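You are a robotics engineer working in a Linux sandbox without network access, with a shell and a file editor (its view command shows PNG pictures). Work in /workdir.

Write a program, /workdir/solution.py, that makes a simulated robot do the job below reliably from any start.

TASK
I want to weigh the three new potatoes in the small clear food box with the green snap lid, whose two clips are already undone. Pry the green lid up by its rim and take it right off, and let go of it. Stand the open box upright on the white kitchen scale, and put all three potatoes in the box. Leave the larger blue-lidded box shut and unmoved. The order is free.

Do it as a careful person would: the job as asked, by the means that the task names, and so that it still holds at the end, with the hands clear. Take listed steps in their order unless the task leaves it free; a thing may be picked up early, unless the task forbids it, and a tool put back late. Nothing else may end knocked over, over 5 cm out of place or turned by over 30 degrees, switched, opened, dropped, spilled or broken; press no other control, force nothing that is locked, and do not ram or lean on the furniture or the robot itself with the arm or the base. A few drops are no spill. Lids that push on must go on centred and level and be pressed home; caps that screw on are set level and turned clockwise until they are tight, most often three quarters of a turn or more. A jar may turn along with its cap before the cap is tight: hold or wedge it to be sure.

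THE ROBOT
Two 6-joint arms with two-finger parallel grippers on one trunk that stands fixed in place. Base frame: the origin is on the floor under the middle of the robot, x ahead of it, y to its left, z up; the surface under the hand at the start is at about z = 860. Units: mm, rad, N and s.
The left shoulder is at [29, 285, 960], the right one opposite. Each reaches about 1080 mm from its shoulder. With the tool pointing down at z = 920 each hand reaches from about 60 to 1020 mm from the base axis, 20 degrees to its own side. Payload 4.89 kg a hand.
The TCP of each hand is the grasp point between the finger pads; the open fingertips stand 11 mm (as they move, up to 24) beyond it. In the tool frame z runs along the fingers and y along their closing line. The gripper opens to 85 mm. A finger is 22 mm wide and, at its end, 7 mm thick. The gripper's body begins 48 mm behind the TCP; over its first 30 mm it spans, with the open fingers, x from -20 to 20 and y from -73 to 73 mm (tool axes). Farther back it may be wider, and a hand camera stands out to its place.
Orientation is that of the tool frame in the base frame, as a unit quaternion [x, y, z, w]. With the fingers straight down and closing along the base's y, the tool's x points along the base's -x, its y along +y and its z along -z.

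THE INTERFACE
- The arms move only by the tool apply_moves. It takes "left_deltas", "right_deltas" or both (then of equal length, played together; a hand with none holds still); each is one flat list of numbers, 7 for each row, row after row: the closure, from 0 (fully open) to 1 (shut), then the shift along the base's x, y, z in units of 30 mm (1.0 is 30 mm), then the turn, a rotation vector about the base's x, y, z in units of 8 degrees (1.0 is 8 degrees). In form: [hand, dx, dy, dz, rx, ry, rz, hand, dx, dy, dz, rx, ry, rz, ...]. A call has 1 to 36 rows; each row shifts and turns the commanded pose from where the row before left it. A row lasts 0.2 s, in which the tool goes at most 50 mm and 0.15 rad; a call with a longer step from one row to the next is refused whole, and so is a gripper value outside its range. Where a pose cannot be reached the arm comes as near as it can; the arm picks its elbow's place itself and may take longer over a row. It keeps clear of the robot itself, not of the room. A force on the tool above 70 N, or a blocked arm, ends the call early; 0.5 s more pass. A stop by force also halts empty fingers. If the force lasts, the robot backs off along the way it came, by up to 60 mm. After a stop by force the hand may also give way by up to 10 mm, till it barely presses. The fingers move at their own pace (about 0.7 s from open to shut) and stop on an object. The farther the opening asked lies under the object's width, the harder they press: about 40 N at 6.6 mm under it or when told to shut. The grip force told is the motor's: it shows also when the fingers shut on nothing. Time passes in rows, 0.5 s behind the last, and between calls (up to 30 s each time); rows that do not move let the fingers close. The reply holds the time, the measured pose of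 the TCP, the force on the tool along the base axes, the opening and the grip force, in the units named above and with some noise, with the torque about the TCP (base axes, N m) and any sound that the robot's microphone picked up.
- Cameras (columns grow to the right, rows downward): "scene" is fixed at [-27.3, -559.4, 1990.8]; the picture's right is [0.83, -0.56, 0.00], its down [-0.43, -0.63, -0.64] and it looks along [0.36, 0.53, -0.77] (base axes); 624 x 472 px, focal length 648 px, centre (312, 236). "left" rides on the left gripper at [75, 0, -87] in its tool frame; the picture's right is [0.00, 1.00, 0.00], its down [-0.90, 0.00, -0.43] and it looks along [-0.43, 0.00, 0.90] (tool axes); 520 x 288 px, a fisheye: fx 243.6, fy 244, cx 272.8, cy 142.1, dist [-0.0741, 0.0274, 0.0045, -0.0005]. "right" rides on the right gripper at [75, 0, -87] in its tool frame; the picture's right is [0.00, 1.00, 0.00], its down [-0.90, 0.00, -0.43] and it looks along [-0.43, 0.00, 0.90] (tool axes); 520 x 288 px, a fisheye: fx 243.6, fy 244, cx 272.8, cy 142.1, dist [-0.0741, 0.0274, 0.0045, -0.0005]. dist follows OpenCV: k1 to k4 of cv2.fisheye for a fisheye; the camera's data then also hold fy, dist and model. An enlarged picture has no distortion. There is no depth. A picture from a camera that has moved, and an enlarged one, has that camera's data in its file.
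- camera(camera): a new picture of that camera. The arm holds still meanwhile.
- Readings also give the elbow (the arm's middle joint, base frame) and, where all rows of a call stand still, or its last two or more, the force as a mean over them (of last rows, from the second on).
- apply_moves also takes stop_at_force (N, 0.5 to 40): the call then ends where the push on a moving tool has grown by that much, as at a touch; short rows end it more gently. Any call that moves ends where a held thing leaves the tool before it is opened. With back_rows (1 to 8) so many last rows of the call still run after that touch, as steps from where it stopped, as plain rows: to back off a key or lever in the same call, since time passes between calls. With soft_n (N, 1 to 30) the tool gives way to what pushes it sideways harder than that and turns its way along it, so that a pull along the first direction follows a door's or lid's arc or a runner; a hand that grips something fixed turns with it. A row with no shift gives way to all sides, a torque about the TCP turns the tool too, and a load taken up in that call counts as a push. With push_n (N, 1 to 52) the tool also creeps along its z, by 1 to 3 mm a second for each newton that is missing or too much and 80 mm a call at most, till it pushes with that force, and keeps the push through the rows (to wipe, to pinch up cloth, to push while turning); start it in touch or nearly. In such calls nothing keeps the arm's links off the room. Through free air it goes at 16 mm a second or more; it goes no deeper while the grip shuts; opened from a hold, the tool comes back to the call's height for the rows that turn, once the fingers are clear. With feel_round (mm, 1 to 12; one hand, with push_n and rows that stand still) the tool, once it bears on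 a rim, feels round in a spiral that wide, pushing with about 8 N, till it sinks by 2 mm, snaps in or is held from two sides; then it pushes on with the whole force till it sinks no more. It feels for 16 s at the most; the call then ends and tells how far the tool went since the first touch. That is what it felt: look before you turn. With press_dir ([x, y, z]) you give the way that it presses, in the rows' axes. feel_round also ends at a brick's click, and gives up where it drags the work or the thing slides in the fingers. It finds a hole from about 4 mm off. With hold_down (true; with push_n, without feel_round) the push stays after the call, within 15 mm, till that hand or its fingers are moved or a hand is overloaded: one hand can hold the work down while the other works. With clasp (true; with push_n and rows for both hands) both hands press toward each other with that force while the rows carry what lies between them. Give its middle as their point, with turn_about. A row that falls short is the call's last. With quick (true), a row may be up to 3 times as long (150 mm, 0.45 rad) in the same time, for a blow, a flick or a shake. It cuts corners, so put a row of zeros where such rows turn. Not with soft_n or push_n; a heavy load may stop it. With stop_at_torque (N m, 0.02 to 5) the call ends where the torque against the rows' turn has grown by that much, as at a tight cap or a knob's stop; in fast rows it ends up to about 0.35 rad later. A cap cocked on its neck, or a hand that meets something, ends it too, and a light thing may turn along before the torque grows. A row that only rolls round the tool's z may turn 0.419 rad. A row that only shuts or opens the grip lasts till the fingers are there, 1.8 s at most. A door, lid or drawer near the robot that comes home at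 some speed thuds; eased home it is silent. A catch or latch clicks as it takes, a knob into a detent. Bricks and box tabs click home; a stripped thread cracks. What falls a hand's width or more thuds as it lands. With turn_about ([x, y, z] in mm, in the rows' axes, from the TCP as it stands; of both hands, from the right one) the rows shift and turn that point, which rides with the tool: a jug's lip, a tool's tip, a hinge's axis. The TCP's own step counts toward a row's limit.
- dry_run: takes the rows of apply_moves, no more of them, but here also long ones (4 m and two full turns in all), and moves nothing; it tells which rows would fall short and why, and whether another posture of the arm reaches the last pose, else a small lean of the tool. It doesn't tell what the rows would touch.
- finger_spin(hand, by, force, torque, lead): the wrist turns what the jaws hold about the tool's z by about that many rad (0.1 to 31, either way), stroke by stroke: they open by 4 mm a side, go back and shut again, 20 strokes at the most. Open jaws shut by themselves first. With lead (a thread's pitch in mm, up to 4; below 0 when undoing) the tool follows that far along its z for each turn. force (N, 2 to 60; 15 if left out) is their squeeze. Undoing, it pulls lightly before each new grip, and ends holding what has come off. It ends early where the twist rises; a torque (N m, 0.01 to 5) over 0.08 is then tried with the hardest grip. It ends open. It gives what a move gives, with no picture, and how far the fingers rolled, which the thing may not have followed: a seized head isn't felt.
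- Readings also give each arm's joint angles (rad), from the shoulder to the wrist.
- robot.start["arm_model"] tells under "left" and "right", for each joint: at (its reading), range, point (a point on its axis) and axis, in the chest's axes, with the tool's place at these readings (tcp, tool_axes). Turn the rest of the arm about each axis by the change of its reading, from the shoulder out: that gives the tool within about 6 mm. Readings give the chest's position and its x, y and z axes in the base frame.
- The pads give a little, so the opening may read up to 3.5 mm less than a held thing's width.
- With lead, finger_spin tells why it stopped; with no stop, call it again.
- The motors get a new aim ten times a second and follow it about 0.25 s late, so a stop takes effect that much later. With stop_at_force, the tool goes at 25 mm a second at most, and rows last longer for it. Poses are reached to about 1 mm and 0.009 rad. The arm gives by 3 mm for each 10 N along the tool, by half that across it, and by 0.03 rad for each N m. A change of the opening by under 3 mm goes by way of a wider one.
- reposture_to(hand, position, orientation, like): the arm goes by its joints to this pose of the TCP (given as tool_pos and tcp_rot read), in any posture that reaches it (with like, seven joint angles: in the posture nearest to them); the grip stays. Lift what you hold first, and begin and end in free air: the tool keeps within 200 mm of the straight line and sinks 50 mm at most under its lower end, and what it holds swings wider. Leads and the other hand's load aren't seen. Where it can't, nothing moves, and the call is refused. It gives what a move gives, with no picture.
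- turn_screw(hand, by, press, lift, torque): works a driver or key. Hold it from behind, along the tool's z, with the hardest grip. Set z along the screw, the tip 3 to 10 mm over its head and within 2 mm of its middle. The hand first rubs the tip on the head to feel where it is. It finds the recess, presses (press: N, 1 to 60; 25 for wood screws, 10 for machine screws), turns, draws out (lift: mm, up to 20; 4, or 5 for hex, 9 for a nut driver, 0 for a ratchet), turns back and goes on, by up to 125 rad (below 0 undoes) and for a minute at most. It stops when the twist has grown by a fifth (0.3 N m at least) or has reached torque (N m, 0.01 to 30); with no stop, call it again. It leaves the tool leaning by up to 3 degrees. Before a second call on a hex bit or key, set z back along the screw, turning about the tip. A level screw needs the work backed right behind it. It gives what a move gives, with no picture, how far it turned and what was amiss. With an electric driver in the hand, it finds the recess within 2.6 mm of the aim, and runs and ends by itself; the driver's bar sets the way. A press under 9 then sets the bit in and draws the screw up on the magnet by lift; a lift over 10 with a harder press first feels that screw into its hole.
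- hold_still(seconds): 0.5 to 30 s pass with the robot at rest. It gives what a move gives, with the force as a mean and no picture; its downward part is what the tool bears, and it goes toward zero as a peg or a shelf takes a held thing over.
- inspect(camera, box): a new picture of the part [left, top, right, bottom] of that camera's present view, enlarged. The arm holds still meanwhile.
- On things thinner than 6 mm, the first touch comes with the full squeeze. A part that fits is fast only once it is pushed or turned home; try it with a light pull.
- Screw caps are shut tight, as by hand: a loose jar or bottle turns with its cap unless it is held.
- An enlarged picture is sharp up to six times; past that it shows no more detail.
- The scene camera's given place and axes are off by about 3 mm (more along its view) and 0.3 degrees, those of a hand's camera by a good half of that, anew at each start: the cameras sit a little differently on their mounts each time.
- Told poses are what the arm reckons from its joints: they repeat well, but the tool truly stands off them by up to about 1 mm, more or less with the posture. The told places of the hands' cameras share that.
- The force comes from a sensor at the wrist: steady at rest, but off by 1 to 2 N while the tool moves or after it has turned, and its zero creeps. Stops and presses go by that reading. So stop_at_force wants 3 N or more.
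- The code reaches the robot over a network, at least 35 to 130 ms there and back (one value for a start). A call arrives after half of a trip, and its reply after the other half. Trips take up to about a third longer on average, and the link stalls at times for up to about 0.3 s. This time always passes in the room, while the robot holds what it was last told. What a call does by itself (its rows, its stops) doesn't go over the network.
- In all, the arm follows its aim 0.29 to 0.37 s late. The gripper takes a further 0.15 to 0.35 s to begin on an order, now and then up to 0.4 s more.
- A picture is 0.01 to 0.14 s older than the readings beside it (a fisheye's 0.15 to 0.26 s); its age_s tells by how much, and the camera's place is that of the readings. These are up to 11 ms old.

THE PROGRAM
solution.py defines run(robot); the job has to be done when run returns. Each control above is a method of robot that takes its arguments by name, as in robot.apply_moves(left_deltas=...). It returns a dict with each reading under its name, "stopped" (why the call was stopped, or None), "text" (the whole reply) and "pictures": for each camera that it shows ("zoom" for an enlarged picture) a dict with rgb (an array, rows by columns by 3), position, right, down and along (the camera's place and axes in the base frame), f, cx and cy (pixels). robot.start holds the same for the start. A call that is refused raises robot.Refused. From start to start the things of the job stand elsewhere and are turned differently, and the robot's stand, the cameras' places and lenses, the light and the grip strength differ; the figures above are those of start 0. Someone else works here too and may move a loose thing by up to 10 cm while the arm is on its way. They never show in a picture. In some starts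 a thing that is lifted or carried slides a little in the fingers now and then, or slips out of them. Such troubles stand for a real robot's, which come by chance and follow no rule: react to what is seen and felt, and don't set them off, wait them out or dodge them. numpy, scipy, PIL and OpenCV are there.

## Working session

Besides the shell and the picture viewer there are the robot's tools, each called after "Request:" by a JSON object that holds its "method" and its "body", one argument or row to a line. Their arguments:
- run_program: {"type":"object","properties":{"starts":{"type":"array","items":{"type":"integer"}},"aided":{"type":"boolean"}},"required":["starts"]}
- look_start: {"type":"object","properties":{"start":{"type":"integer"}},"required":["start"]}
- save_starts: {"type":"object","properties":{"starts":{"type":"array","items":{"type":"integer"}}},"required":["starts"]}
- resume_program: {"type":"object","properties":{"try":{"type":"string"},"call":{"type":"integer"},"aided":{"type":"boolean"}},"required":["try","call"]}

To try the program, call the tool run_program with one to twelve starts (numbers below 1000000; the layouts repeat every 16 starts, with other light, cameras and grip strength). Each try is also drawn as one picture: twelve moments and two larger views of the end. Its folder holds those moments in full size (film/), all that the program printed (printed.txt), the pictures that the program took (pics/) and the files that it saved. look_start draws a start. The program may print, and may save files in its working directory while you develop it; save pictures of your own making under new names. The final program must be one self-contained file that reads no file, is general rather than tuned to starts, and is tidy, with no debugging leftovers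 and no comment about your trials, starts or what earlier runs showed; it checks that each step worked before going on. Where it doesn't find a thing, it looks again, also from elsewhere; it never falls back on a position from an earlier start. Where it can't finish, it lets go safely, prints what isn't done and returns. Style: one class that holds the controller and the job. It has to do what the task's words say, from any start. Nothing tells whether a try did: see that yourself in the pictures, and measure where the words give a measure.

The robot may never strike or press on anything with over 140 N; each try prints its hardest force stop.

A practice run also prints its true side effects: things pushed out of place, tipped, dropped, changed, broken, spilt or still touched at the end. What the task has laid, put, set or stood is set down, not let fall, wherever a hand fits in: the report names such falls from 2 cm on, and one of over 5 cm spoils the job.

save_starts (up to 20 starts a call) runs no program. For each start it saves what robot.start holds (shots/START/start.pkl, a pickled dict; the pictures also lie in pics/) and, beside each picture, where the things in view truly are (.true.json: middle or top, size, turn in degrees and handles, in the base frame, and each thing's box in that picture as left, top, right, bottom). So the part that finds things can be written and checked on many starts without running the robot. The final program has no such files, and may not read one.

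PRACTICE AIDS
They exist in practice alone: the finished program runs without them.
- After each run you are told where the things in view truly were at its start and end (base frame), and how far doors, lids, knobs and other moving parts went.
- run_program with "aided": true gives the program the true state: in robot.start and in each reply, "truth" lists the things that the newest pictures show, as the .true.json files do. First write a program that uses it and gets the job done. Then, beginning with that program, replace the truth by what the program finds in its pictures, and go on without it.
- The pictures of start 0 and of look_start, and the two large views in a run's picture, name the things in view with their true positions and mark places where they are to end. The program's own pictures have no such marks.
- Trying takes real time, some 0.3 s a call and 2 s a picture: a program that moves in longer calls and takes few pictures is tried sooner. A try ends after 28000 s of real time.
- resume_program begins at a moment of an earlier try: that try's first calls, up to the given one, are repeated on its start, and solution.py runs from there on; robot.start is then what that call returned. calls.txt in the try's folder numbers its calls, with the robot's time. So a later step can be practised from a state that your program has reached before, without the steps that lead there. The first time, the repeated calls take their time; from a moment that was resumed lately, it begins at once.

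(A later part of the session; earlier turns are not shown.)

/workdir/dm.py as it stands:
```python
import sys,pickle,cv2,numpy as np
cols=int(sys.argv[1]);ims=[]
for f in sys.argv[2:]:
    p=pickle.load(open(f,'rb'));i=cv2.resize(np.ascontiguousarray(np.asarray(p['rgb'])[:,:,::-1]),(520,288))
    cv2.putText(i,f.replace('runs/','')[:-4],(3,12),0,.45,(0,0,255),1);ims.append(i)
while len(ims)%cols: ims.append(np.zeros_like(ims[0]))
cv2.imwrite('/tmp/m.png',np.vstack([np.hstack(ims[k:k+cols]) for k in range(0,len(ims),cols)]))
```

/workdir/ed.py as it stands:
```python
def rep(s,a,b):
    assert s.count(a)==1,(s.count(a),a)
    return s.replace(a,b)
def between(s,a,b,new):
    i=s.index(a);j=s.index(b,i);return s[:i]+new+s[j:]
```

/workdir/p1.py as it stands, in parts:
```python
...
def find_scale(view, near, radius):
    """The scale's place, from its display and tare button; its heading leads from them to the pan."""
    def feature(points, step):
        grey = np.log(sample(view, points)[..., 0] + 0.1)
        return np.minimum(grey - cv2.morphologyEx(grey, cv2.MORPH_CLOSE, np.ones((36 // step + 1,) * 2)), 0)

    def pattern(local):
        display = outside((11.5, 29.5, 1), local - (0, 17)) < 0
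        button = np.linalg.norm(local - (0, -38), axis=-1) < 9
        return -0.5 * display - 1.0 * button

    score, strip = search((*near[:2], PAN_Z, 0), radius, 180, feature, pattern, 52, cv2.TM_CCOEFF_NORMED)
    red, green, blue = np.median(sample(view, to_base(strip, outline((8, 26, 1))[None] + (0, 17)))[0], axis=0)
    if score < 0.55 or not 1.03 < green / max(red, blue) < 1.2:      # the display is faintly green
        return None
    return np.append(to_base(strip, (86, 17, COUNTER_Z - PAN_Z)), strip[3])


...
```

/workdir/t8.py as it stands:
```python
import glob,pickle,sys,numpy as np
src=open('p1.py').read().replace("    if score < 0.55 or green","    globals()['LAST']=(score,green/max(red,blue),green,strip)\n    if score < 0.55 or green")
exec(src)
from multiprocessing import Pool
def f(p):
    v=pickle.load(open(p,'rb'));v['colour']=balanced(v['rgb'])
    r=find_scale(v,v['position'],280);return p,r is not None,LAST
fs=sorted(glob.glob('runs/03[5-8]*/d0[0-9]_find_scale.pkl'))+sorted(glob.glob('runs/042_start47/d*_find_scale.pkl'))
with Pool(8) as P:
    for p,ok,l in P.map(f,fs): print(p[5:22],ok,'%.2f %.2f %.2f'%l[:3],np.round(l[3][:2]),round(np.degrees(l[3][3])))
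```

Request:
{"method": "run_program", "body": {
  "starts": [48,60,61,62,63,57,58,59]
}}

```text
start 48: the program ran to its end; ended at 269 s after 143 calls; force stops 0; side effects: none; picture: runs/043_start48/film.png
truly, at the start (base frame, mm): food box middle [500.0, -100.0, 954.0], turned 180.0 degrees; kitchen scale pan top [688.0, 145.0, 878.0], turned -90.0 degrees; new potato middle [501.0, 110.0, 877.0], turned -65.0 degrees; food box top [500.0, -100.0, 928.0], turned 180.0 degrees; new potato middle [476.0, 407.0, 877.0], turned 112.0 degrees; new potato middle [336.0, 101.0, 876.0], turned -57.0 degrees; green-lidded food box clip middle [402.0, -100.0, 989.0], turned to 100.0 degrees (shut 0.0, open 100.0); lid middle [500.0, -100.0, 983.0], turned 180.0 degrees; sandwich box clip middle [405.0, -100.0, 912.0], turned to 0.0 degrees (shut 0.0, open 100.0); green-lidded food box clip middle [598.0, -100.0, 989.0], turned to 100.0 degrees (shut 0.0, open 100.0); lid middle [500.0, -100.0, 919.0], turned 180.0 degrees; sandwich box middle [500.0, -100.0, 890.0], turned 180.0 degrees; slice of bread middle [680.0, 366.0, 873.0]; kitchen scale tare button middle [584.0, 90.0, 879.0], slid to -0.0 (shut 0.0, open 2.0); bread plate middle [680.0, 365.0, 870.0], turned 180.0 degrees; sandwich box clip middle [595.0, -100.0, 912.0], turned to 0.0 degrees (shut 0.0, open 100.0)
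truly, at the end (base frame, mm): food box middle [692.0, 146.0, 908.0], turned -179.0 degrees; kitchen scale pan top [688.0, 145.0, 878.0], turned -90.0 degrees; new potato middle [738.0, 151.0, 899.0], turned -76.0 degrees; food box top [692.0, 146.0, 882.0], turned -179.0 degrees; new potato middle [641.0, 143.0, 899.0], turned 101.0 degrees; new potato middle [697.0, 141.0, 898.0], turned -96.0 degrees; green-lidded food box clip middle [426.0, 160.0, 874.0], turned to 99.5 degrees (shut 0.0, open 100.0); lid middle [401.0, 255.0, 868.0], turned 105.0 degrees; kitchen scale tare button middle [584.0, 90.0, 879.0], slid to -0.0 (shut 0.0, open 2.0); sandwich box clip middle [405.0, -100.0, 912.0], turned to 0.0 degrees (shut 0.0, open 100.0); green-lidded food box clip middle [375.0, 349.0, 874.0], turned to 99.5 degrees (shut 0.0, open 100.0); lid middle [500.0, -100.0, 919.0], turned 180.0 degrees; sandwich box middle [500.0, -100.0, 890.0], turned 180.0 degrees; kitchen scale middle [670.0, 145.0, 869.0], turned -90.0 degrees; sandwich box clip middle [595.0, -100.0, 912.0], turned to 0.0 degrees (shut 0.0, open 100.0)
truly, parts that move: green-lidded food box clip turns from 0 (shut) to 100 (open) degrees: 100 at the start, 100 to 100 on the way, 100 at the end; sandwich box clip turns from 0 (shut) to 100 (open) degrees: 0 at the start, 0 to 0 on the way, 0 at the end; green-lidded food box clip turns from 0 (shut) to 100 (open) degrees: 100 at the start, 100 to 100 on the way, 100 at the end; kitchen scale tare button slides from 0 (shut) to 2 (open) mm: -0 at the start, -0 to -0 on the way, -0 at the end; sandwich box clip turns from 0 (shut) to 100 (open) degrees: 0 at the start, 0 to 0 on the way, 0 at the end; toaster browning dial turns from 0 (shut)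 to 250 (open) degrees: 100 at the start, 100 to 100 on the way, 100 at the end; tea drawer slides from 0 (shut) to 420 (open) mm: 0 at the start, 0 to 0 on the way, 0 at the end; green-lidded food box clip turns from 0 (shut) to 100 (open) degrees: 100 at the start, 99.9 to 100 on the way, 99.9 at the end
Done: the lid is off, and the box stands on the scale with the three potatoes in it.

start 60: the program ran to its end; ended at 260 s after 132 calls; force stops 0; side effects: none; picture: runs/043_start60/film.png
truly, at the start (base frame, mm): food box middle [500.0, -150.0, 954.0], turned -180.0 degrees; kitchen scale pan top [688.0, 95.0, 878.0], turned -90.0 degrees; new potato middle [481.0, 28.0, 877.0], turned 97.0 degrees; new potato middle [343.0, -78.0, 877.0], turned 127.0 degrees; new potato middle [478.0, 276.0, 876.0], turned -55.0 degrees; green-lidded food box clip middle [402.0, -150.0, 989.0], turned to 100.0 degrees (shut 0.0, open 100.0); lid middle [500.0, -150.0, 983.0], turned -180.0 degrees; sandwich box clip middle [405.0, -150.0, 912.0], turned to 0.0 degrees (shut 0.0, open 100.0); green-lidded food box clip middle [598.0, -150.0, 989.0], turned to 100.0 degrees (shut 0.0, open 100.0); lid middle [500.0, -150.0, 919.0], turned -180.0 degrees; kitchen scale tare button middle [584.0, 40.0, 879.0], slid to -0.0 (shut 0.0, open 2.0); sandwich box middle [500.0, -150.0, 890.0], turned -180.0 degrees
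truly, at the end (base frame, mm): food box middle [692.0, 94.0, 908.0], turned -180.0 degrees; kitchen scale pan top [688.0, 95.0, 878.0], turned -90.0 degrees; new potato middle [740.0, 98.0, 899.0], turned -77.0 degrees; food box top [692.0, 94.0, 882.0], turned -180.0 degrees; new potato middle [694.0, 89.0, 899.0], turned 89.0 degrees; new potato middle [643.0, 92.0, 898.0], turned -92.0 degrees; kitchen scale tare button middle [584.0, 40.0, 879.0], slid to -0.0 (shut 0.0, open 2.0); sandwich box clip middle [405.0, -150.0, 912.0], turned to 0.0 degrees (shut 0.0, open 100.0); green-lidded food box clip middle [386.0, 303.0, 874.0], turned to 99.6 degrees (shut 0.0, open 100.0); lid middle [500.0, -150.0, 919.0], turned 180.0 degrees; sandwich box middle [500.0, -150.0, 890.0], turned 180.0 degrees; kitchen scale middle [670.0, 95.0, 869.0], turned -90.0 degrees; sandwich box clip middle [595.0, -150.0, 912.0], turned to 0.0 degrees (shut 0.0, open 100.0); lid middle [387.0, 401.0, 868.0], turned 90.0 degrees; measuring jug middle [635.0, -345.0, 932.0], turned -90.0 degrees
truly, parts that move: green-lidded food box clip turns from 0 (shut) to 100 (open) degrees: 100 at the start, 99.9 to 100 on the way, 99.9 at the end; sandwich box clip turns from 0 (shut) to 100 (open) degrees: 0 at the start, 0 to 0 on the way, 0 at the end; green-lidded food box clip turns from 0 (shut) to 100 (open) degrees: 100 at the start, 99.9 to 100 on the way, 99.9 at the end; kitchen scale tare button slides from 0 (shut) to 2 (open) mm: -0 at the start, -0 to -0 on the way, -0 at the end; toaster cancel button slides from 0 (shut) to 2 (open) mm: -0 at the start, -0 to -0 on the way, -0 at the end; toaster browning dial turns from 0 (shut) to 250 (open) degrees: 100 at the start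, 100 to 100 on the way, 100 at the end; toaster lever slides from 0 (shut) to 76 (open) mm: -0 at the start, -0 to -0 on the way, -0 at the end; sandwich box clip turns from 0 (shut) to 100 (open) degrees: 0 at the start, 0 to 0 on the way, 0 at the end
Done: the lid is off, and the box stands on the scale with the three potatoes in it.

start 61: the program ran to its end; ended at 264 s after 132 calls; force stops 0; side effects: none; picture: runs/043_start61/film.png
truly, at the start (base frame, mm): food box middle [500.0, -200.0, 954.0], turned -180.0 degrees; kitchen scale pan top [688.0, 45.0, 878.0], turned -90.0 degrees; new potato middle [443.0, -7.0, 877.0], turned -149.0 degrees; new potato middle [412.0, 193.0, 877.0], turned -37.0 degrees; new potato middle [638.0, -130.0, 876.0], turned -126.0 degrees; lid middle [500.0, -200.0, 983.0], turned -180.0 degrees; green-lidded food box clip middle [402.0, -200.0, 989.0], turned to 100.0 degrees (shut 0.0, open 100.0); green-lidded food box clip middle [598.0, -200.0, 989.0], turned to 100.0 degrees (shut 0.0, open 100.0); measuring jug middle [635.0, -395.0, 932.0], turned -90.0 degrees; lid middle [500.0, -200.0, 919.0], turned -180.0 degrees; kitchen scale tare button middle [584.0, -10.0, 879.0], slid to -0.0 (shut 0.0, open 2.0); sandwich box clip middle [405.0, -200.0, 912.0], turned to 0.0 degrees (shut 0.0, open 100.0); sandwich box clip middle [595.0, -200.0, 912.0], turned to 0.0 degrees (shut 0.0, open 100.0); sandwich box middle [500.0, -200.0, 890.0], turned -180.0 degrees; kitchen scale middle [670.0, 45.0, 869.0], turned -90.0 degrees; toaster browning dial middle [702.0, -260.0, 898.0], turned to 100.0 degrees (shut 0.0, open 250.0)
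truly, at the end (base frame, mm): food box middle [683.0, 45.0, 908.0], turned 180.0 degrees; kitchen scale pan top [688.0, 45.0, 878.0], turned -90.0 degrees; new potato middle [635.0, 39.0, 899.0], turned 107.0 degrees; food box top [683.0, 45.0, 882.0], turned 180.0 degrees; new potato middle [683.0, 48.0, 899.0], turned -78.0 degrees; new potato middle [732.0, 46.0, 898.0], turned 92.0 degrees; kitchen scale tare button middle [584.0, -10.0, 879.0], slid to -0.0 (shut 0.0, open 2.0); sandwich box clip middle [405.0, -200.0, 912.0], turned to 0.0 degrees (shut 0.0, open 100.0); lid middle [500.0, -200.0, 919.0], turned 180.0 degrees; green-lidded food box clip middle [532.0, 258.0, 874.0], turned to 99.6 degrees (shut 0.0, open 100.0); sandwich box middle [500.0, -200.0, 890.0], turned 180.0 degrees; lid middle [448.0, 308.0, 868.0], turned 150.0 degrees; kitchen scale middle [670.0, 45.0, 869.0], turned -90.0 degrees; sandwich box clip middle [595.0, -200.0, 912.0], turned to 0.0 degrees (shut 0.0, open 100.0); measuring jug middle [635.0, -395.0, 932.0], turned -90.0 degrees; green-lidded food box clip middle [363.0, 357.0, 874.0], turned to 99.6 degrees (shut 0.0, open 100.0)
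truly, parts that move: green-lidded food box clip turns from 0 (shut) to 100 (open) degrees: 100 at the start, 100 to 100 on the way, 100 at the end; green-lidded food box clip turns from 0 (shut) to 100 (open) degrees: 100 at the start, 100 to 100 on the way, 100 at the end; kitchen scale tare button slides from 0 (shut) to 2 (open) mm: -0 at the start, -0 to -0 on the way, -0 at the end; sandwich box clip turns from 0 (shut) to 100 (open) degrees: 0 at the start, 0 to 0 on the way, 0 at the end; sandwich box clip turns from 0 (shut) to 100 (open) degrees: 0 at the start, 0 to 0 on the way, 0 at the end; toaster browning dial turns from 0 (shut) to 250 (open) degrees: 100 at the start, 100 to 100 on the way, 100 at the end; toaster lever slides from 0 (shut) to 76 (open) mm: -0 at the start, -0 to -0 on the way, -0 at the end; tea drawer slides from 0 (shut) to 420 (open) mm: 0 at the start, 0 to 0 on the way, 0 at the end
Done: the lid is off, and the box stands on the scale with the three potatoes in it.

start 62: the program ran to its end; ended at 266 s after 132 calls; force stops 0; side effects: none; picture: runs/043_start62/film.png
truly, at the start (base frame, mm): food box middle [500.0, -200.0, 954.0], turned -180.0 degrees; kitchen scale pan top [688.0, 45.0, 878.0], turned -90.0 degrees; new potato middle [374.0, 37.0, 877.0], turned -30.0 degrees; new potato middle [513.0, 162.0, 877.0], turned 71.0 degrees; new potato middle [441.0, 200.0, 876.0], turned -168.0 degrees; green-lidded food box clip middle [402.0, -200.0, 989.0], turned to 100.0 degrees (shut 0.0, open 100.0); lid middle [500.0, -200.0, 983.0], turned -180.0 degrees; sandwich box clip middle [405.0, -200.0, 912.0], turned to 0.0 degrees (shut 0.0, open 100.0); green-lidded food box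 clip middle [598.0, -200.0, 989.0], turned to 100.0 degrees (shut 0.0, open 100.0); lid middle [500.0, -200.0, 919.0], turned -180.0 degrees; sandwich box middle [500.0, -200.0, 890.0], turned -180.0 degrees
truly, at the end (base frame, mm): food box middle [684.0, 44.0, 908.0], turned -180.0 degrees; kitchen scale pan top [688.0, 45.0, 878.0], turned -90.0 degrees; new potato middle [684.0, 46.0, 899.0], turned -89.0 degrees; food box top [684.0, 44.0, 882.0], turned -180.0 degrees; new potato middle [728.0, 48.0, 899.0], turned -79.0 degrees; new potato middle [639.0, 44.0, 898.0], turned 82.0 degrees; kitchen scale tare button middle [584.0, -10.0, 879.0], slid to -0.0 (shut 0.0, open 2.0); sandwich box clip middle [405.0, -200.0, 912.0], turned to 0.0 degrees (shut 0.0, open 100.0); green-lidded food box clip middle [388.0, 264.0, 874.0], turned to 99.6 degrees (shut 0.0, open 100.0); lid middle [500.0, -200.0, 919.0], turned 180.0 degrees; sandwich box middle [500.0, -200.0, 890.0], turned 180.0 degrees; kitchen scale middle [670.0, 45.0, 869.0], turned -90.0 degrees; sandwich box clip middle [595.0, -200.0, 912.0], turned to 0.0 degrees (shut 0.0, open 100.0); measuring jug middle [635.0, -395.0, 932.0], turned -90.0 degrees; lid middle [389.0, 362.0, 868.0], turned 90.0 degrees
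truly, parts that move: green-lidded food box clip turns from 0 (shut) to 100 (open) degrees: 100 at the start, 100 to 100 on the way, 100 at the end; sandwich box clip turns from 0 (shut) to 100 (open) degrees: 0 at the start, 0 to 0 on the way, 0 at the end; green-lidded food box clip turns from 0 (shut) to 100 (open) degrees: 100 at the start, 100 to 100 on the way, 100 at the end; kitchen scale tare button slides from 0 (shut) to 2 (open) mm: -0 at the start, -0 to -0 on the way, -0 at the end; sandwich box clip turns from 0 (shut) to 100 (open) degrees: 0 at the start, 0 to 0 on the way, 0 at the end; sandwich box clip turns from 0 (shut) to 100 (open) degrees: 0 at the start, 0 to 0 on the way, 0 at the end; toaster browning dial turns from 0 (shut) to 250 (open) degrees: 100 at the start, 100 to 100 on the way, 100 at the end; toaster lever slides from 0 (shut) to 76 (open) mm: -0 at the start, -0 to -0 on the way, -0 at the end
Done: the lid is off, and the box stands on the scale with the three potatoes in it.

start 63: the program ran to its end; ended at 251 s after 128 calls; force stops 0; side effects: none; picture: runs/043_start63/film.png
truly, at the start (base frame, mm): food box middle [400.0, -150.0, 954.0], turned -180.0 degrees; kitchen scale pan top [588.0, 95.0, 878.0], turned -90.0 degrees; new potato middle [234.0, 120.0, 877.0], turned -77.0 degrees; food box top [400.0, -150.0, 928.0], turned -180.0 degrees; new potato middle [350.0, 335.0, 877.0], turned -103.0 degrees; new potato middle [372.0, 200.0, 876.0], turned 96.0 degrees; lid middle [400.0, -150.0, 983.0], turned -180.0 degrees; green-lidded food box clip middle [302.0, -150.0, 989.0], turned to 100.0 degrees (shut 0.0, open 100.0); green-lidded food box clip middle [498.0, -150.0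, 989.0], turned to 100.0 degrees (shut 0.0, open 100.0); lid middle [400.0, -150.0, 919.0], turned -180.0 degrees; sandwich box clip middle [305.0, -150.0, 912.0], turned to 0.0 degrees (shut 0.0, open 100.0); sandwich box clip middle [495.0, -150.0, 912.0], turned to 0.0 degrees (shut 0.0, open 100.0); slice of bread middle [580.0, 316.0, 873.0]; sandwich box middle [400.0, -150.0, 890.0], turned -180.0 degrees; bread plate middle [580.0, 315.0, 870.0], turned 180.0 degrees; kitchen scale middle [570.0, 95.0, 869.0], turned -90.0 degrees
truly, at the end (base frame, mm): food box middle [589.0, 92.0, 908.0], turned -180.0 degrees; kitchen scale pan top [588.0, 95.0, 878.0], turned -90.0 degrees; new potato middle [592.0, 88.0, 899.0], turned 139.0 degrees; food box top [589.0, 92.0, 882.0], turned -180.0 degrees; new potato middle [547.0, 93.0, 899.0], turned 99.0 degrees; new potato middle [636.0, 88.0, 898.0], turned -60.0 degrees; lid middle [344.0, 112.0, 868.0], turned 127.0 degrees; green-lidded food box clip middle [285.0, 190.0, 864.0], turned to 95.3 degrees (shut 0.0, open 100.0); green-lidded food box clip middle [402.0, 33.0, 864.0], turned to 95.1 degrees (shut 0.0, open 100.0); kitchen scale tare button middle [484.0, 40.0, 879.0], slid to -0.0 (shut 0.0, open 2.0); sandwich box clip middle [305.0, -150.0, 912.0], turned to 0.0 degrees (shut 0.0, open 100.0); lid middle [400.0, -150.0, 919.0], turned 180.0 degrees; measuring jug middle [535.0, -345.0, 932.0], turned -90.0 degrees; small plate middle [547.0, -550.0, 876.0], turned -160.0 degrees; sandwich box middle [400.0, -150.0, 890.0], turned 180.0 degrees; small plate middle [548.0, -550.0, 870.0], turned 180.0 degrees
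truly, parts that move: green-lidded food box clip turns from 0 (shut) to 100 (open) degrees: 100 at the start, 100 to 100 on the way, 100 at the end; green-lidded food box clip turns from 0 (shut) to 100 (open) degrees: 100 at the start, 100 to 100 on the way, 100 at the end; sandwich box clip turns from 0 (shut) to 100 (open) degrees: 0 at the start, 0 to 0 on the way, 0 at the end; sandwich box clip turns from 0 (shut) to 100 (open) degrees: 0 at the start, 0 to 0 on the way, 0 at the end; kitchen scale tare button slides from 0 (shut) to 2 (open) mm: -0 at the start, -0 to -0 on the way, -0 at the end; toaster browning dial turns from 0 (shut) to 250 (open) degrees: 100 at the start, 100 to 100 on the way, 100 at the end; tea drawer slides from 0 (shut) to 420 (open) mm: 0 at the start, 0 to 0 on the way, 0 at the end; green-lidded food box clip turns from 0 (shut) to 100 (open) degrees: 100 at the start, 99.9 to 100 on the way, 99.9 at the end
Setback: stopped in row 5 (left hand): the held thing left the tool; the commanded pose is now the measured one
Done: the lid is off, and the box stands on the scale with the three potatoes in it.

start 57: the program ran to its end; ended at 254 s after 138 calls; force stops 0; side effects: none; picture: runs/043_start57/film.png
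truly, at the start (base frame, mm): food box middle [500.0, -200.0, 954.0], turned 180.0 degrees; kitchen scale pan top [688.0, 45.0, 878.0], turned -90.0 degrees; new potato middle [472.0, -64.0, 877.0], turned 135.0 degrees; food box top [500.0, -200.0, 928.0], turned 180.0 degrees; new potato middle [401.0, 296.0, 877.0], turned -163.0 degrees; new potato middle [343.0, 198.0, 876.0], turned -5.0 degrees; green-lidded food box clip middle [402.0, -200.0, 989.0], turned to 100.0 degrees (shut 0.0, open 100.0); lid middle [500.0, -200.0, 983.0], turned 180.0 degrees; green-lidded food box clip middle [598.0, -200.0, 989.0], turned to 100.0 degrees (shut 0.0, open 100.0); lid middle [500.0, -200.0, 919.0], turned 180.0 degrees; sandwich box clip middle [405.0, -200.0, 912.0], turned to 0.0 degrees (shut 0.0, open 100.0); sandwich box middle [500.0, -200.0, 890.0], turned 180.0 degrees; sandwich box clip middle [595.0, -200.0, 912.0], turned to 0.0 degrees (shut 0.0, open 100.0); measuring jug middle [635.0, -395.0, 932.0], turned -90.0 degrees
truly, at the end (base frame, mm): food box middle [689.0, 40.0, 908.0], turned 179.0 degrees; kitchen scale pan top [688.0, 45.0, 878.0], turned -90.0 degrees; new potato middle [736.0, 37.0, 899.0], turned 108.0 degrees; food box top [689.0, 40.0, 882.0], turned 179.0 degrees; new potato middle [683.0, 39.0, 899.0], turned 105.0 degrees; new potato middle [641.0, 40.0, 898.0], turned -94.0 degrees; lid middle [433.0, 67.0, 868.0], turned 150.0 degrees; green-lidded food box clip middle [348.0, 115.0, 874.0], turned to 99.6 degrees (shut 0.0, open 100.0); green-lidded food box clip middle [518.0, 19.0, 874.0], turned to 99.6 degrees (shut 0.0, open 100.0); kitchen scale tare button middle [584.0, -10.0, 879.0], slid to -0.0 (shut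 0.0, open 2.0); sandwich box clip middle [405.0, -200.0, 912.0], turned to 0.0 degrees (shut 0.0, open 100.0); lid middle [500.0, -200.0, 919.0], turned 180.0 degrees; sandwich box middle [500.0, -200.0, 890.0], turned 180.0 degrees; kitchen scale middle [670.0, 45.0, 869.0], turned -90.0 degrees; sandwich box clip middle [595.0, -200.0, 912.0], turned to 0.0 degrees (shut 0.0, open 100.0); measuring jug middle [635.0, -395.0, 932.0], turned -90.0 degrees
truly, parts that move: green-lidded food box clip turns from 0 (shut) to 100 (open) degrees: 100 at the start, 100 to 100 on the way, 100 at the end; green-lidded food box clip turns from 0 (shut) to 100 (open) degrees: 100 at the start, 100 to 100 on the way, 100 at the end; sandwich box clip turns from 0 (shut) to 100 (open) degrees: 0 at the start, 0 to 0 on the way, 0 at the end; sandwich box clip turns from 0 (shut) to 100 (open) degrees: 0 at the start, 0 to 0 on the way, 0 at the end; kitchen scale tare button slides from 0 (shut) to 2 (open) mm: -0 at the start, -0 to -0 on the way, -0 at the end; toaster browning dial turns from 0 (shut) to 250 (open) degrees: 100 at the start, 100 to 100 on the way, 100 at the end; tea drawer slides from 0 (shut) to 420 (open) mm: 0 at the start, 0 to 0 on the way, 0 at the end; green-lidded food box clip turns from 0 (shut) to 100 (open) degrees: 100 at the start, 99.9 to 100 on the way, 99.9 at the end
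Done: the lid is off, and the box stands on the scale with the three potatoes in it.

start 58: the program ran to its end; ended at 266 s after 131 calls; force stops 0; side effects: none; picture: runs/043_start58/film.png
truly, at the start (base frame, mm): food box middle [500.0, -150.0, 954.0], turned 180.0 degrees; kitchen scale pan top [688.0, 95.0, 878.0], turned -90.0 degrees; new potato middle [362.0, -73.0, 877.0], turned -169.0 degrees; new potato middle [393.0, 218.0, 877.0], turned -146.0 degrees; new potato middle [509.0, 74.0, 876.0], turned -83.0 degrees; green-lidded food box clip middle [402.0, -150.0, 989.0], turned to 100.0 degrees (shut 0.0, open 100.0); lid middle [500.0, -150.0, 983.0], turned 180.0 degrees; green-lidded food box clip middle [598.0, -150.0, 989.0], turned to 100.0 degrees (shut 0.0, open 100.0); lid middle [500.0, -150.0, 919.0], turned 180.0 degrees; sandwich box clip middle [405.0, -150.0, 912.0], turned to 0.0 degrees (shut 0.0, open 100.0); kitchen scale tare button middle [584.0, 40.0, 879.0], slid to -0.0 (shut 0.0, open 2.0); sandwich box middle [500.0, -150.0, 890.0], turned 180.0 degrees; sandwich box clip middle [595.0, -150.0, 912.0], turned to 0.0 degrees (shut 0.0, open 100.0); kitchen scale middle [670.0, 95.0, 869.0], turned -90.0 degrees; measuring jug middle [635.0, -345.0, 932.0], turned -90.0 degrees; slice of bread middle [680.0, 316.0, 873.0]
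truly, at the end (base frame, mm): food box middle [691.0, 93.0, 908.0], turned -179.0 degrees; kitchen scale pan top [688.0, 95.0, 878.0], turned -90.0 degrees; new potato middle [687.0, 94.0, 899.0], turned 98.0 degrees; food box top [691.0, 93.0, 882.0], turned -179.0 degrees; new potato middle [647.0, 92.0, 899.0], turned 100.0 degrees; new potato middle [733.0, 97.0, 898.0], turned -131.0 degrees; kitchen scale tare button middle [584.0, 40.0, 879.0], slid to -0.0 (shut 0.0, open 2.0); sandwich box clip middle [405.0, -150.0, 912.0], turned to 0.0 degrees (shut 0.0, open 100.0); lid middle [500.0, -150.0, 919.0], turned 180.0 degrees; green-lidded food box clip middle [542.0, 264.0, 874.0], turned to 99.5 degrees (shut 0.0, open 100.0); lid middle [457.0, 313.0, 868.0], turned 150.0 degrees; sandwich box middle [500.0, -150.0, 890.0], turned 180.0 degrees; green-lidded food box clip middle [372.0, 362.0, 874.0], turned to 99.5 degrees (shut 0.0, open 100.0); kitchen scale middle [670.0, 95.0, 869.0], turned -90.0 degrees; sandwich box clip middle [595.0, -150.0, 912.0], turned to 0.0 degrees (shut 0.0, open 100.0); measuring jug middle [635.0, -345.0, 932.0], turned -90.0 degrees
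truly, parts that move: green-lidded food box clip turns from 0 (shut) to 100 (open) degrees: 100 at the start, 100 to 100 on the way, 100 at the end; green-lidded food box clip turns from 0 (shut) to 100 (open) degrees: 100 at the start, 100 to 100 on the way, 100 at the end; sandwich box clip turns from 0 (shut) to 100 (open) degrees: 0 at the start, 0 to 0 on the way, 0 at the end; kitchen scale tare button slides from 0 (shut) to 2 (open) mm: -0 at the start, -0 to -0 on the way, -0 at the end; sandwich box clip turns from 0 (shut) to 100 (open) degrees: 0 at the start, 0 to 0 on the way, 0 at the end; toaster cancel button slides from 0 (shut) to 2 (open) mm: -0 at the start, -0 to -0 on the way, -0 at the end; toaster browning dial turns from 0 (shut) to 250 (open) degrees: 100 at the start, 100 to 100 on the way, 100 at the end; tea drawer slides from 0 (shut) to 420 (open) mm: 0 at the start, 0 to 0 on the way, 0 at the end
Done: the lid is off, and the box stands on the scale with the three potatoes in it.

start 59: the program ran to its end; ended at 262 s after 132 calls; force stops 0; side effects: none; picture: runs/043_start59/film.png
truly, at the start (base frame, mm): food box middle [400.0, -150.0, 954.0], turned -180.0 degrees; kitchen scale pan top [588.0, 95.0, 878.0], turned -90.0 degrees; new potato middle [389.0, 175.0, 877.0], turned -30.0 degrees; new potato middle [283.0, 346.0, 877.0], turned 65.0 degrees; new potato middle [301.0, 47.0, 876.0], turned -21.0 degrees; green-lidded food box clip middle [498.0, -150.0, 989.0], turned to 100.0 degrees (shut 0.0, open 100.0); lid middle [400.0, -150.0, 983.0], turned -180.0 degrees; green-lidded food box clip middle [302.0, -150.0, 989.0], turned to 100.0 degrees (shut 0.0, open 100.0); lid middle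 [400.0, -150.0, 919.0], turned -180.0 degrees; sandwich box clip middle [495.0, -150.0, 912.0], turned to 0.0 degrees (shut 0.0, open 100.0); sandwich box middle [400.0, -150.0, 890.0], turned -180.0 degrees; sandwich box clip middle [305.0, -150.0, 912.0], turned to 0.0 degrees (shut 0.0, open 100.0); toaster lever middle [711.0, -180.0, 986.0], slid to -0.0 (shut 0.0, open 76.0); measuring jug middle [535.0, -345.0, 932.0], turned -90.0 degrees; toaster browning dial middle [602.0, -210.0, 898.0], turned to 100.0 degrees (shut 0.0, open 250.0); rice jar lid middle [735.0, -25.0, 1002.0], turned 180.0 degrees
truly, at the end (base frame, mm): food box middle [596.0, 96.0, 908.0], turned -179.0 degrees; kitchen scale pan top [588.0, 95.0, 878.0], turned -90.0 degrees; new potato middle [646.0, 96.0, 899.0], turned -100.0 degrees; food box top [596.0, 96.0, 882.0], turned -179.0 degrees; new potato middle [595.0, 98.0, 899.0], turned -91.0 degrees; new potato middle [547.0, 97.0, 898.0], turned -77.0 degrees; green-lidded food box clip middle [326.0, 110.0, 874.0], turned to 99.6 degrees (shut 0.0, open 100.0); lid middle [300.0, 205.0, 868.0], turned 105.0 degrees; kitchen scale tare button middle [484.0, 40.0, 879.0], slid to -0.0 (shut 0.0, open 2.0); sandwich box clip middle [305.0, -150.0, 912.0], turned to 0.0 degrees (shut 0.0, open 100.0); green-lidded food box clip middle [275.0, 299.0, 874.0], turned to 99.6 degrees (shut 0.0, open 100.0); lid middle [400.0, -150.0, 919.0], turned -180.0 degrees; measuring jug middle [535.0, -345.0, 932.0], turned -90.0 degrees; small plate middle [547.0, -550.0, 876.0], turned -160.0 degrees; sandwich box middle [400.0, -150.0, 890.0], turned -180.0 degrees; small plate middle [548.0, -550.0, 870.0], turned 180.0 degrees
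truly, parts that move: green-lidded food box clip turns from 0 (shut) to 100 (open) degrees: 100 at the start, 100 to 100 on the way, 100 at the end; green-lidded food box clip turns from 0 (shut) to 100 (open) degrees: 100 at the start, 100 to 100 on the way, 100 at the end; sandwich box clip turns from 0 (shut) to 100 (open) degrees: 0 at the start, 0 to 0 on the way, 0 at the end; sandwich box clip turns from 0 (shut) to 100 (open) degrees: 0 at the start, 0 to 0 on the way, 0 at the end; toaster lever slides from 0 (shut) to 76 (open) mm: -0 at the start, -0 to -0 on the way, -0 at the end; toaster browning dial turns from 0 (shut) to 250 (open) degrees: 100 at the start, 100 to 100 on the way, 100 at the end; kitchen scale tare button slides from 0 (shut) to 2 (open) mm: -0 at the start, -0 to -0 on the way, -0 at the end; tea drawer slides from 0 (shut) to 420 (open) mm: 0 at the start, 0 to 0 on the way, 0 at the end
Done: the lid is off, and the box stands on the scale with the three potatoes in it.
```

```bash
cd /workdir; grep -n -B16 -A30 'Setback' runs/043_start63/log.txt | cut -c1-170; sed -n 28,50p runs/043_start63/calls.txt | cut -c1-200
```

```text
29-33 pinch_rim mv l 408,-88,987 F -1.7,1.3,2.4 w 32.3 RF -0.4,-0.2,3.6   
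30-34 pinch_rim mv l 408,-89,987 F -2.4,0.4,2.9 w 32.3 RF -0.2,-0.1,4.0   
31-35 pinch_rim mv l 408,-90,987 F -3.3,1.2,2.7 w 32.7 RF -0.3,-0.6,3.8   
32-36 pinch_rim mv l 408,-91,987 F -2.2,3.5,2.7 w 32.7 RF -0.8,-1.4,3.8   
33-36 pinch_rim mv l 408,-92,987 F -2.4,4.9,2.7 w 32.7 RF -0.6,-3.4,4.1   
34-38 pinch_rim mv l 408,-85,985 F -1.2,-0.3,2.7 w 32.3 RF -0.3,-2.3,4.5   
35-39 pinch_rim mv l 407,-85,984 F -1.6,0.1,2.4 w 17.2 RF -0.3,-0.7,4.3   
36-40 pry mv l 408,-86,989 F -1.8,0.0,-0.8 w 17.2 RF 0.4,-0.5,4.0 pop  
37-41 pry mv l 407,-85,988 F -3.0,0.3,1.2 w 17.2 RF 0.4,-0.1,3.2   
38-43 pry mv l 408,-83,982 F -2.2,0.1,2.9 w 16.8 RF 0.4,-1.2,2.6   
39-44 pry mv l 408,-76,983 F -2.8,-0.4,3.1 w 16.8 RF 0.3,-1.4,3.2   
40-46 take_lid_off mv l 407,-65,1001 F -2.2,0.2,2.2 w 16.8 RF 0.8,-0.9,3.2   
41-47 take_lid_off mv l 437,-65,1054 F -0.8,0.6,3.0 w 17.2 RF 0.2,-0.7,3.5   
42-49 swing_left_round repo l 448,35,1054 F -1.8,0.0,3.2 w 2.6 RF -0.8,-0.6,4.2   
43-     choose_lid_spot [350,100,860,-45]
44-51 lay_lid_down mv l 400,143,1023 F -2.5,0.5,3.7 w 0.0 RF 0.5,0.1,1.6  and): the held thing left the tool; the comman 
45:>>> Setback: stopped in row 5 (left hand): the held thing left the tool; the commanded pose is now the measured one
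46-52 clear_hands mv l 400,143,1023 F -2.7,1.1,3.5 w 20.1 RF 0.6,0.0,1.0   
47-54 clear_hands mv l 417,160,1029 F -2.3,0.1,2.6 w 20.1 RF -0.2,0.2,0.7   
48-55 clear_hands mv l 417,160,1100 F -2.5,0.3,2.9 w 20.1 RF 0.8,-0.3,0.3   
49-56 park_right mv r 362,-151,946 F 0.2,-0.5,0.1 w 85.1    
50-58 park_right mv r 297,-151,947 F -0.1,0.1,0.3 w 85.1    
51-60 park_right mv r 297,-151,1095 F 0.1,0.0,0.5 w 85.1    
52-65 park_right repo r 392,-191,1184 F 3.4,-2.2,6.6 w 85.1    
53-68 park_right mv r 400,-540,1249 F 3.0,-1.6,6.1 w 85.1    
54-71 centre_on_lid mv l 325,100,1130 F -0.2,0.2,0.2 w 20.1    
55-  look 7 centre_on_lid
56-     fit_lid ([345,109,860,-53] 0.94)
57-     fit_lid ([343,104,878,-53] 0.85)
58-     fit_lid ([309,153,985,-77] 0.42)
59-75 find_scale mv l 511,92,1150 F 0.2,0.9,0.9 w 20.1    
60-  look 8 find_scale
61-     find_scale [571,93,860,0]
62-78 find_open_box mv l 402,-202,1094 F -3.4,-0.2,2.5 w 20.1    
63-  look 9 find_open_box
64-     match_box ([399,-154,924,0] 0.27)
65-84 carry_box mv l 400,-111,1026 F -0.4,0.2,0.2 w 34.6    
66-  look 10 carry_box
67-     match_box ([402,-153,924,-1] 0.21)
68-     match_box ([403,-148,860,0] 0.11)
69-     match_box ([404,-77,878,-0] 0.13)
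70-88 carry_box mv l 401,-111,981 F 0.3,0.4,0.9 w 34.6    
71-90 take_up mv l 401,-111,981 F 0.6,0.4,-0.1 w 7.3    
72-91 carry_box mv l 401,-111,1029 F 0.0,-0.7,-0.1 w 7.3    
73-93 carry_box mv l 495,12.5,1030 F -0.4,-0.2,-0.2 w 7.3    
74-  look 11 carry_box
75-     find_scale [571,94,860,0]
28 41.2 s apply_moves
29 42.6 s apply_moves
30 43.8 s apply_moves
31 45.6 s apply_moves
32 47.2 s apply_moves
33 48.8 s reposture_to
34 51.1 s apply_moves
35 52.3 s apply_moves
36 53.9 s apply_moves
37 55.0 s apply_moves
38 56.2 s apply_moves
39 58.0 s apply_moves
40 59.5 s apply_moves
41 65.0 s reposture_to
42 67.8 s apply_moves
43 71.4 s apply_moves
44 71.5 s camera
45 74.7 s apply_moves
46 74.7 s camera
47 78.4 s apply_moves
48 78.5 s camera
49 83.8 s apply_moves
50 83.8 s camera
```

View /workdir/runs/043_start63/film.png

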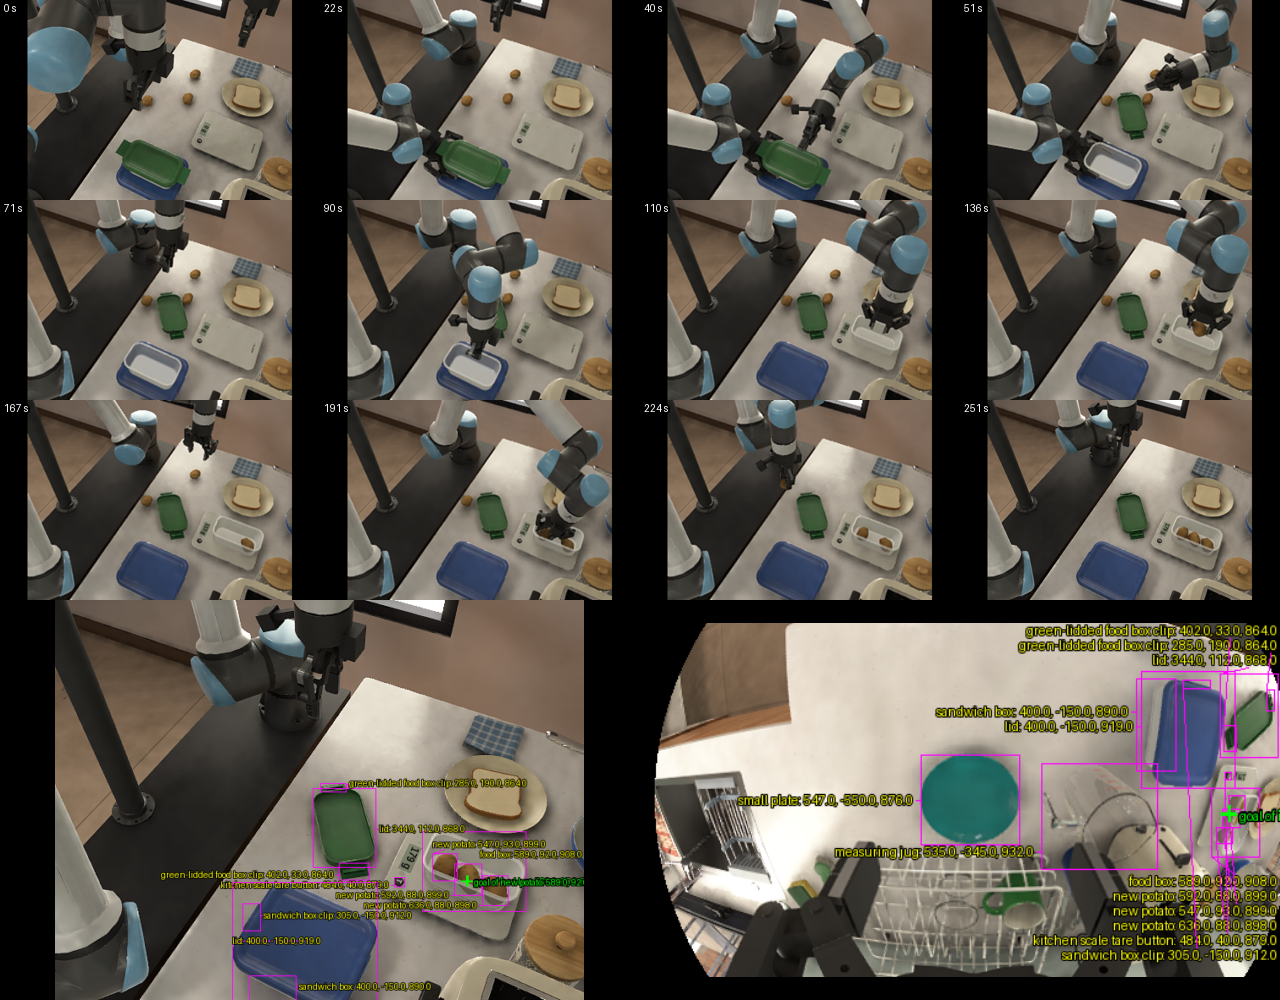

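```bash
cd /workdir; for s in 48 57; do echo == $s; grep -E 'look [0-9]+|potatoes_in' runs/043_start$s/log.txt | cut -c1-120 | tr -s ' ' | tr '\n' ';' | cut -c1-2600; echo; done; grep -h 'swing_left_round\|lay_lid_down' runs/04[3]_*/log.txt | grep -o 'w [0-9.]*' | tr '\n' ' '
```

```text
== 48
 look 0 find_closed_box; look 1 centre_on_lid; potatoes_in ([341,96,860,-72] [502,107,860,-85]); look 2 find_scale; look 3 look_at_counter; potatoes_in ([336,103,860,-61] [476,408,860,-85] [500,112,860,-71]); look 4 sight_lid; look 5 sight_lid; look 6 sight_lid; look 7 lay_lid_down; potatoes_in ([325,99,860,47]); look 8 centre_on_lid; look 9 find_scale; look 10 find_open_box; look 11 carry_box; look 12 carry_box; look 13 find_scale; look 14 find_open_box; look 15 sight_potato; potatoes_in ([501,109,860,-74]); look 16 sight_potato; potatoes_in ([337,102,860,-23] [501,111,860,-78]); look 17 sight_potato; potatoes_in ([337,102,860,19] [501,110,860,-78]); look 18 find_open_box; look 19 find_scale; look 20 find_scale; look 21 find_scale; look 22 find_scale; look 23 find_open_box; look 24 sight_potato; potatoes_in ([477,408,860,-80]); look 25 sight_potato; potatoes_in ([477,408,860,-77]); look 26 sight_potato; potatoes_in ([299,293,860,89] [299,390,860,90] [477,408,860,-77]); look 27 find_open_box; look 28 find_scale; look 29 find_open_box; look 30 sight_potato; potatoes_in ([335,101,860,-55]); look 31 sight_potato; potatoes_in ([335,102,860,-56]); look 32 sight_potato; potatoes_in ([335,102,860,-59]); look 33 find_open_box; look 34 find_scale; look 35 find_open_box; look 36 sight_potato; potatoes_in (); look 37 sight_potato; potatoes_in (); look 38 survey_potatoes; potatoes_in ();

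== 57
 look 0 find_closed_box; look 1 centre_on_lid; potatoes_in ([469,-67,860,-68]); look 2 find_scale; look 3 look_at_counter; potatoes_in ([345,195,860,2] [403,295,860,8] [472,-65,860,-58]); look 4 sight_lid; look 5 sight_lid; look 6 sight_lid; look 7 lay_lid_down; potatoes_in ([473,-61,860,-76]); look 8 centre_on_lid; look 9 find_scale; look 10 find_scale; look 11 find_scale; look 12 find_scale; look 13 find_open_box; look 14 carry_box; look 15 carry_box; look 16 find_scale; look 17 find_open_box; look 18 sight_potato; potatoes_in ([472,-65,860,-62]); look 19 sight_potato; potatoes_in ([472,-64,860,-61]); look 20 sight_potato; potatoes_in ([472,-65,860,-61]); look 21 find_open_box; look 22 find_scale; look 23 find_open_box; look 24 sight_potato; potatoes_in ([345,194,860,9] [403,296,860,13]); look 25 sight_potato; potatoes_in ([345,196,860,-2]); look 26 sight_potato; potatoes_in ([347,194,860,4] [400,299,860,39]); look 27 find_open_box; look 28 find_scale; look 29 find_open_box; look 30 sight_potato; potatoes_in ([403,296,860,12]); look 31 sight_potato; potatoes_in ([403,296,860,8]); look 32 sight_potato; potatoes_in ([405,296,860,10]); look 33 find_open_box; look 34 find_scale; look 35 find_open_box; look 36 survey_potatoes; potatoes_in ();

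w 16.7 w 16.7 w 16.7 w 17.3 w 25.6 w 25.6 w 25.6 w 25.6 w 16.8 w 16.8 w 16.8 w 16.8 w 26.5 w 26.5 w 26.5 w 26.5 w 16.8 w 16.8 w 16.8 w 17.2 w 26.0 w 26.0 w 26.0 w 26.0 w 16.8 w 16.8 w 16.8 w 16.8 w 26.4 w 26.4 w 26.4 w 26.4 w 16.8 w 16.8 w 16.8 w 17.1 w 26.0 w 26.0 w 26.0 w 25.5 w 16.7 w 16.7 w 16.7 w 17.2 w 25.5 w 25.5 w 25.5 w 25.5 w 16.6 w 16.6 w 16.6 w 16.6 w 25.9 w 25.9 w 25.9 w 25.9 w 2.6 w 0.0 
```

```bash
cd /workdir; sed -i "s#^fs=.*#fs=sys.argv[1:]#" t8.py; OMP_NUM_THREADS=1 python3 t8.py runs/043_start48/d*_find_scale.pkl runs/043_start57/d*_find_scale.pkl; python3 dm.py 2 runs/043_start48/d19* runs/043_start48/d26* runs/043_start57/d09* runs/043_start57/d10*
```

```text
multiprocessing.pool.RemoteTraceback: 
"""
Traceback (most recent call last):
  File "/workdir/t8.py", line 7, in f
    r=find_scale(v,v['position'],280);return p,r is not None,LAST
                                                             ^^^^
NameError: name 'LAST' is not defined
"""

The above exception was the direct cause of the following exception:

Traceback (most recent call last):
  File "/workdir/t8.py", line 10, in <module>
    for p,ok,l in P.map(f,fs): print(p[5:22],ok,'%.2f %.2f %.2f'%l[:3],np.round(l[3][:2]),round(np.degrees(l[3][3])))
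                  ~~~~~^^^^^^
NameError: name 'LAST' is not defined
```

View /tmp/m.png

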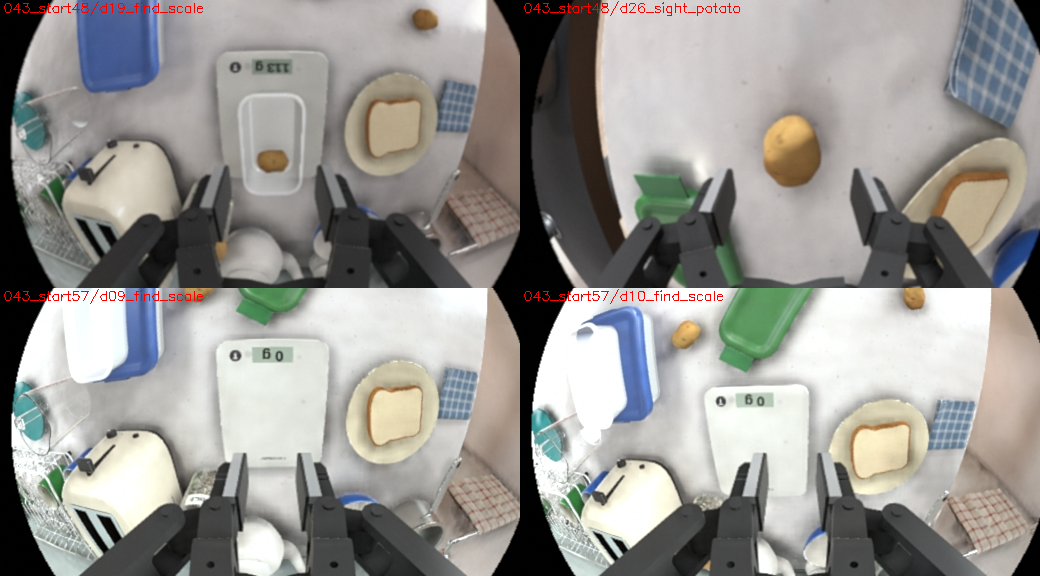

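```bash
cd /workdir; sed -i 's/score < 0.55 or green/score < 0.55 or not/g' t8.py; OMP_NUM_THREADS=1 python3 t8.py runs/043_start48/d*_find_scale.pkl runs/043_start57/d*_find_scale.pkl; grep -c 'find_scale None' runs/0[34]*/log.txt | grep -v ':0' | tr '\n' ' '
```

```text
043_start48/d02_f True 0.84 1.07 0.84 [585. 128.] 0
043_start48/d09_f True 0.84 1.07 0.84 [584. 128.] 0
043_start48/d13_f True 0.82 1.08 0.85 [584. 128.] 0
043_start48/d19_f False 0.00 nan 0.00 [ 370. -131.] -180
043_start48/d20_f False 0.00 nan 0.00 [297. 471.] -120
043_start48/d21_f False 0.29 1.07 0.88 [590. 128.] -3
043_start48/d22_f True 0.83 1.06 0.88 [586. 128.] 0
043_start48/d28_f True 0.81 1.08 0.80 [584. 128.] 0
043_start48/d34_f True 0.78 1.08 0.81 [583. 128.] 0
043_start57/d02_f True 0.83 1.08 0.82 [585.  25.] 0
043_start57/d09_f False 0.00 nan 0.00 [ 384. -179.] -30
043_start57/d10_f False 0.00 nan 0.00 [300. 375.] -18
043_start57/d11_f False 0.23 1.07 0.88 [590.  26.] -3
043_start57/d12_f True 0.76 1.06 0.96 [586.  24.] 0
043_start57/d16_f True 0.81 1.07 0.88 [586.  26.] 0
043_start57/d22_f True 0.78 1.07 0.83 [586.  25.] 0
043_start57/d28_f True 0.80 1.07 0.83 [586.  25.] 0
043_start57/d34_f True 0.78 1.07 0.83 [585.  25.] 0
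runs/033_start100009/log.txt:6 runs/033_start17/log.txt:8 runs/033_start24/log.txt:8 runs/033_start33/log.txt:8 runs/033_start34/log.txt:7 runs/033_start35/log.txt:6 runs/033_start36/log.txt:5 runs/033_start37/log.txt:8 runs/033_start38/log.txt:7 runs/033_start39/log.txt:6 runs/039_start45/log.txt:4 runs/042_start44/log.txt:1 runs/042_start46/log.txt:1 runs/042_start47/log.txt:13 runs/043_start48/log.txt:3 runs/043_start57/log.txt:3 <string>:267: RuntimeWarning: invalid value encountered in scalar divide
<string>:267: RuntimeWarning: invalid value encountered in scalar divide
<string>:267: RuntimeWarning: invalid value encountered in scalar divide
<string>:267: RuntimeWarning: invalid value encountered in scalar divide
```

```bash
cd /workdir; cat > e15.py <<'E'
from ed import *
s=open('p1.py').read()
s=rep(s,'''        return np.minimum(grey - cv2.morphologyEx(grey, cv2.MORPH_CLOSE, np.ones((36 // step + 1,) * 2)), 0)
''','''        marks = np.minimum(grey - cv2.morphologyEx(grey, cv2.MORPH_CLOSE, np.ones((36 // step + 1,) * 2)), 0)
        return marks + 0.06 * (np.indices(grey.shape).sum(0) % 2)       # a faint grain, so that blank parts can't match
''')
s=rep(s,"if score < 0.55 or not 1.03 < green / max(red, blue) < 1.2:      # the display is faintly green","if score < 0.55 or not 1.03 < green / max(red, blue, 0.1) < 1.2:    # the display is faintly green")
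open('p1.py','w').write(s)
E
python3 e15.py; OMP_NUM_THREADS=1 python3 t8.py runs/03[3-8]*/d*_find_scale.pkl runs/043*/d*_find_scale.pkl > /tmp/o.txt; wc -l /tmp/o.txt; grep False /tmp/o.txt | head -20; grep True /tmp/o.txt | sort -k3 -n | head -5;  grep True /tmp/o.txt | sort -k4 -n | sed -n '1,3p;$p'; grep True /tmp/o.txt | awk '{print $NF}' | sort -n | uniq -c
```

```text
158 /tmp/o.txt
043_start48/d21_f False 0.29 1.07 0.88 [590. 128.] -3
043_start57/d11_f False 0.30 1.07 0.88 [592.  26.] -3
033_start34/d26_f True 0.73 1.06 0.78 [532.  36.] -1
033_start34/d32_f True 0.74 1.05 0.79 [533.  35.] -2
043_start57/d12_f True 0.74 1.06 0.96 [586.  24.] 0
033_start38/d32_f True 0.76 1.07 0.84 [582.  79.] 0
043_start61/d25_f True 0.76 1.07 0.86 [584.  28.] 0
033_start34/d32_f True 0.74 1.05 0.79 [533.  35.] -2
038_start42/d19_f True 0.83 1.05 0.86 [585.  77.] 0
038_start42/d31_f True 0.81 1.05 0.84 [584.  76.] 0
043_start63/d12_f True 0.82 1.10 0.88 [484.  76.] 0
      2 -2
      2 -1
    152 0
```

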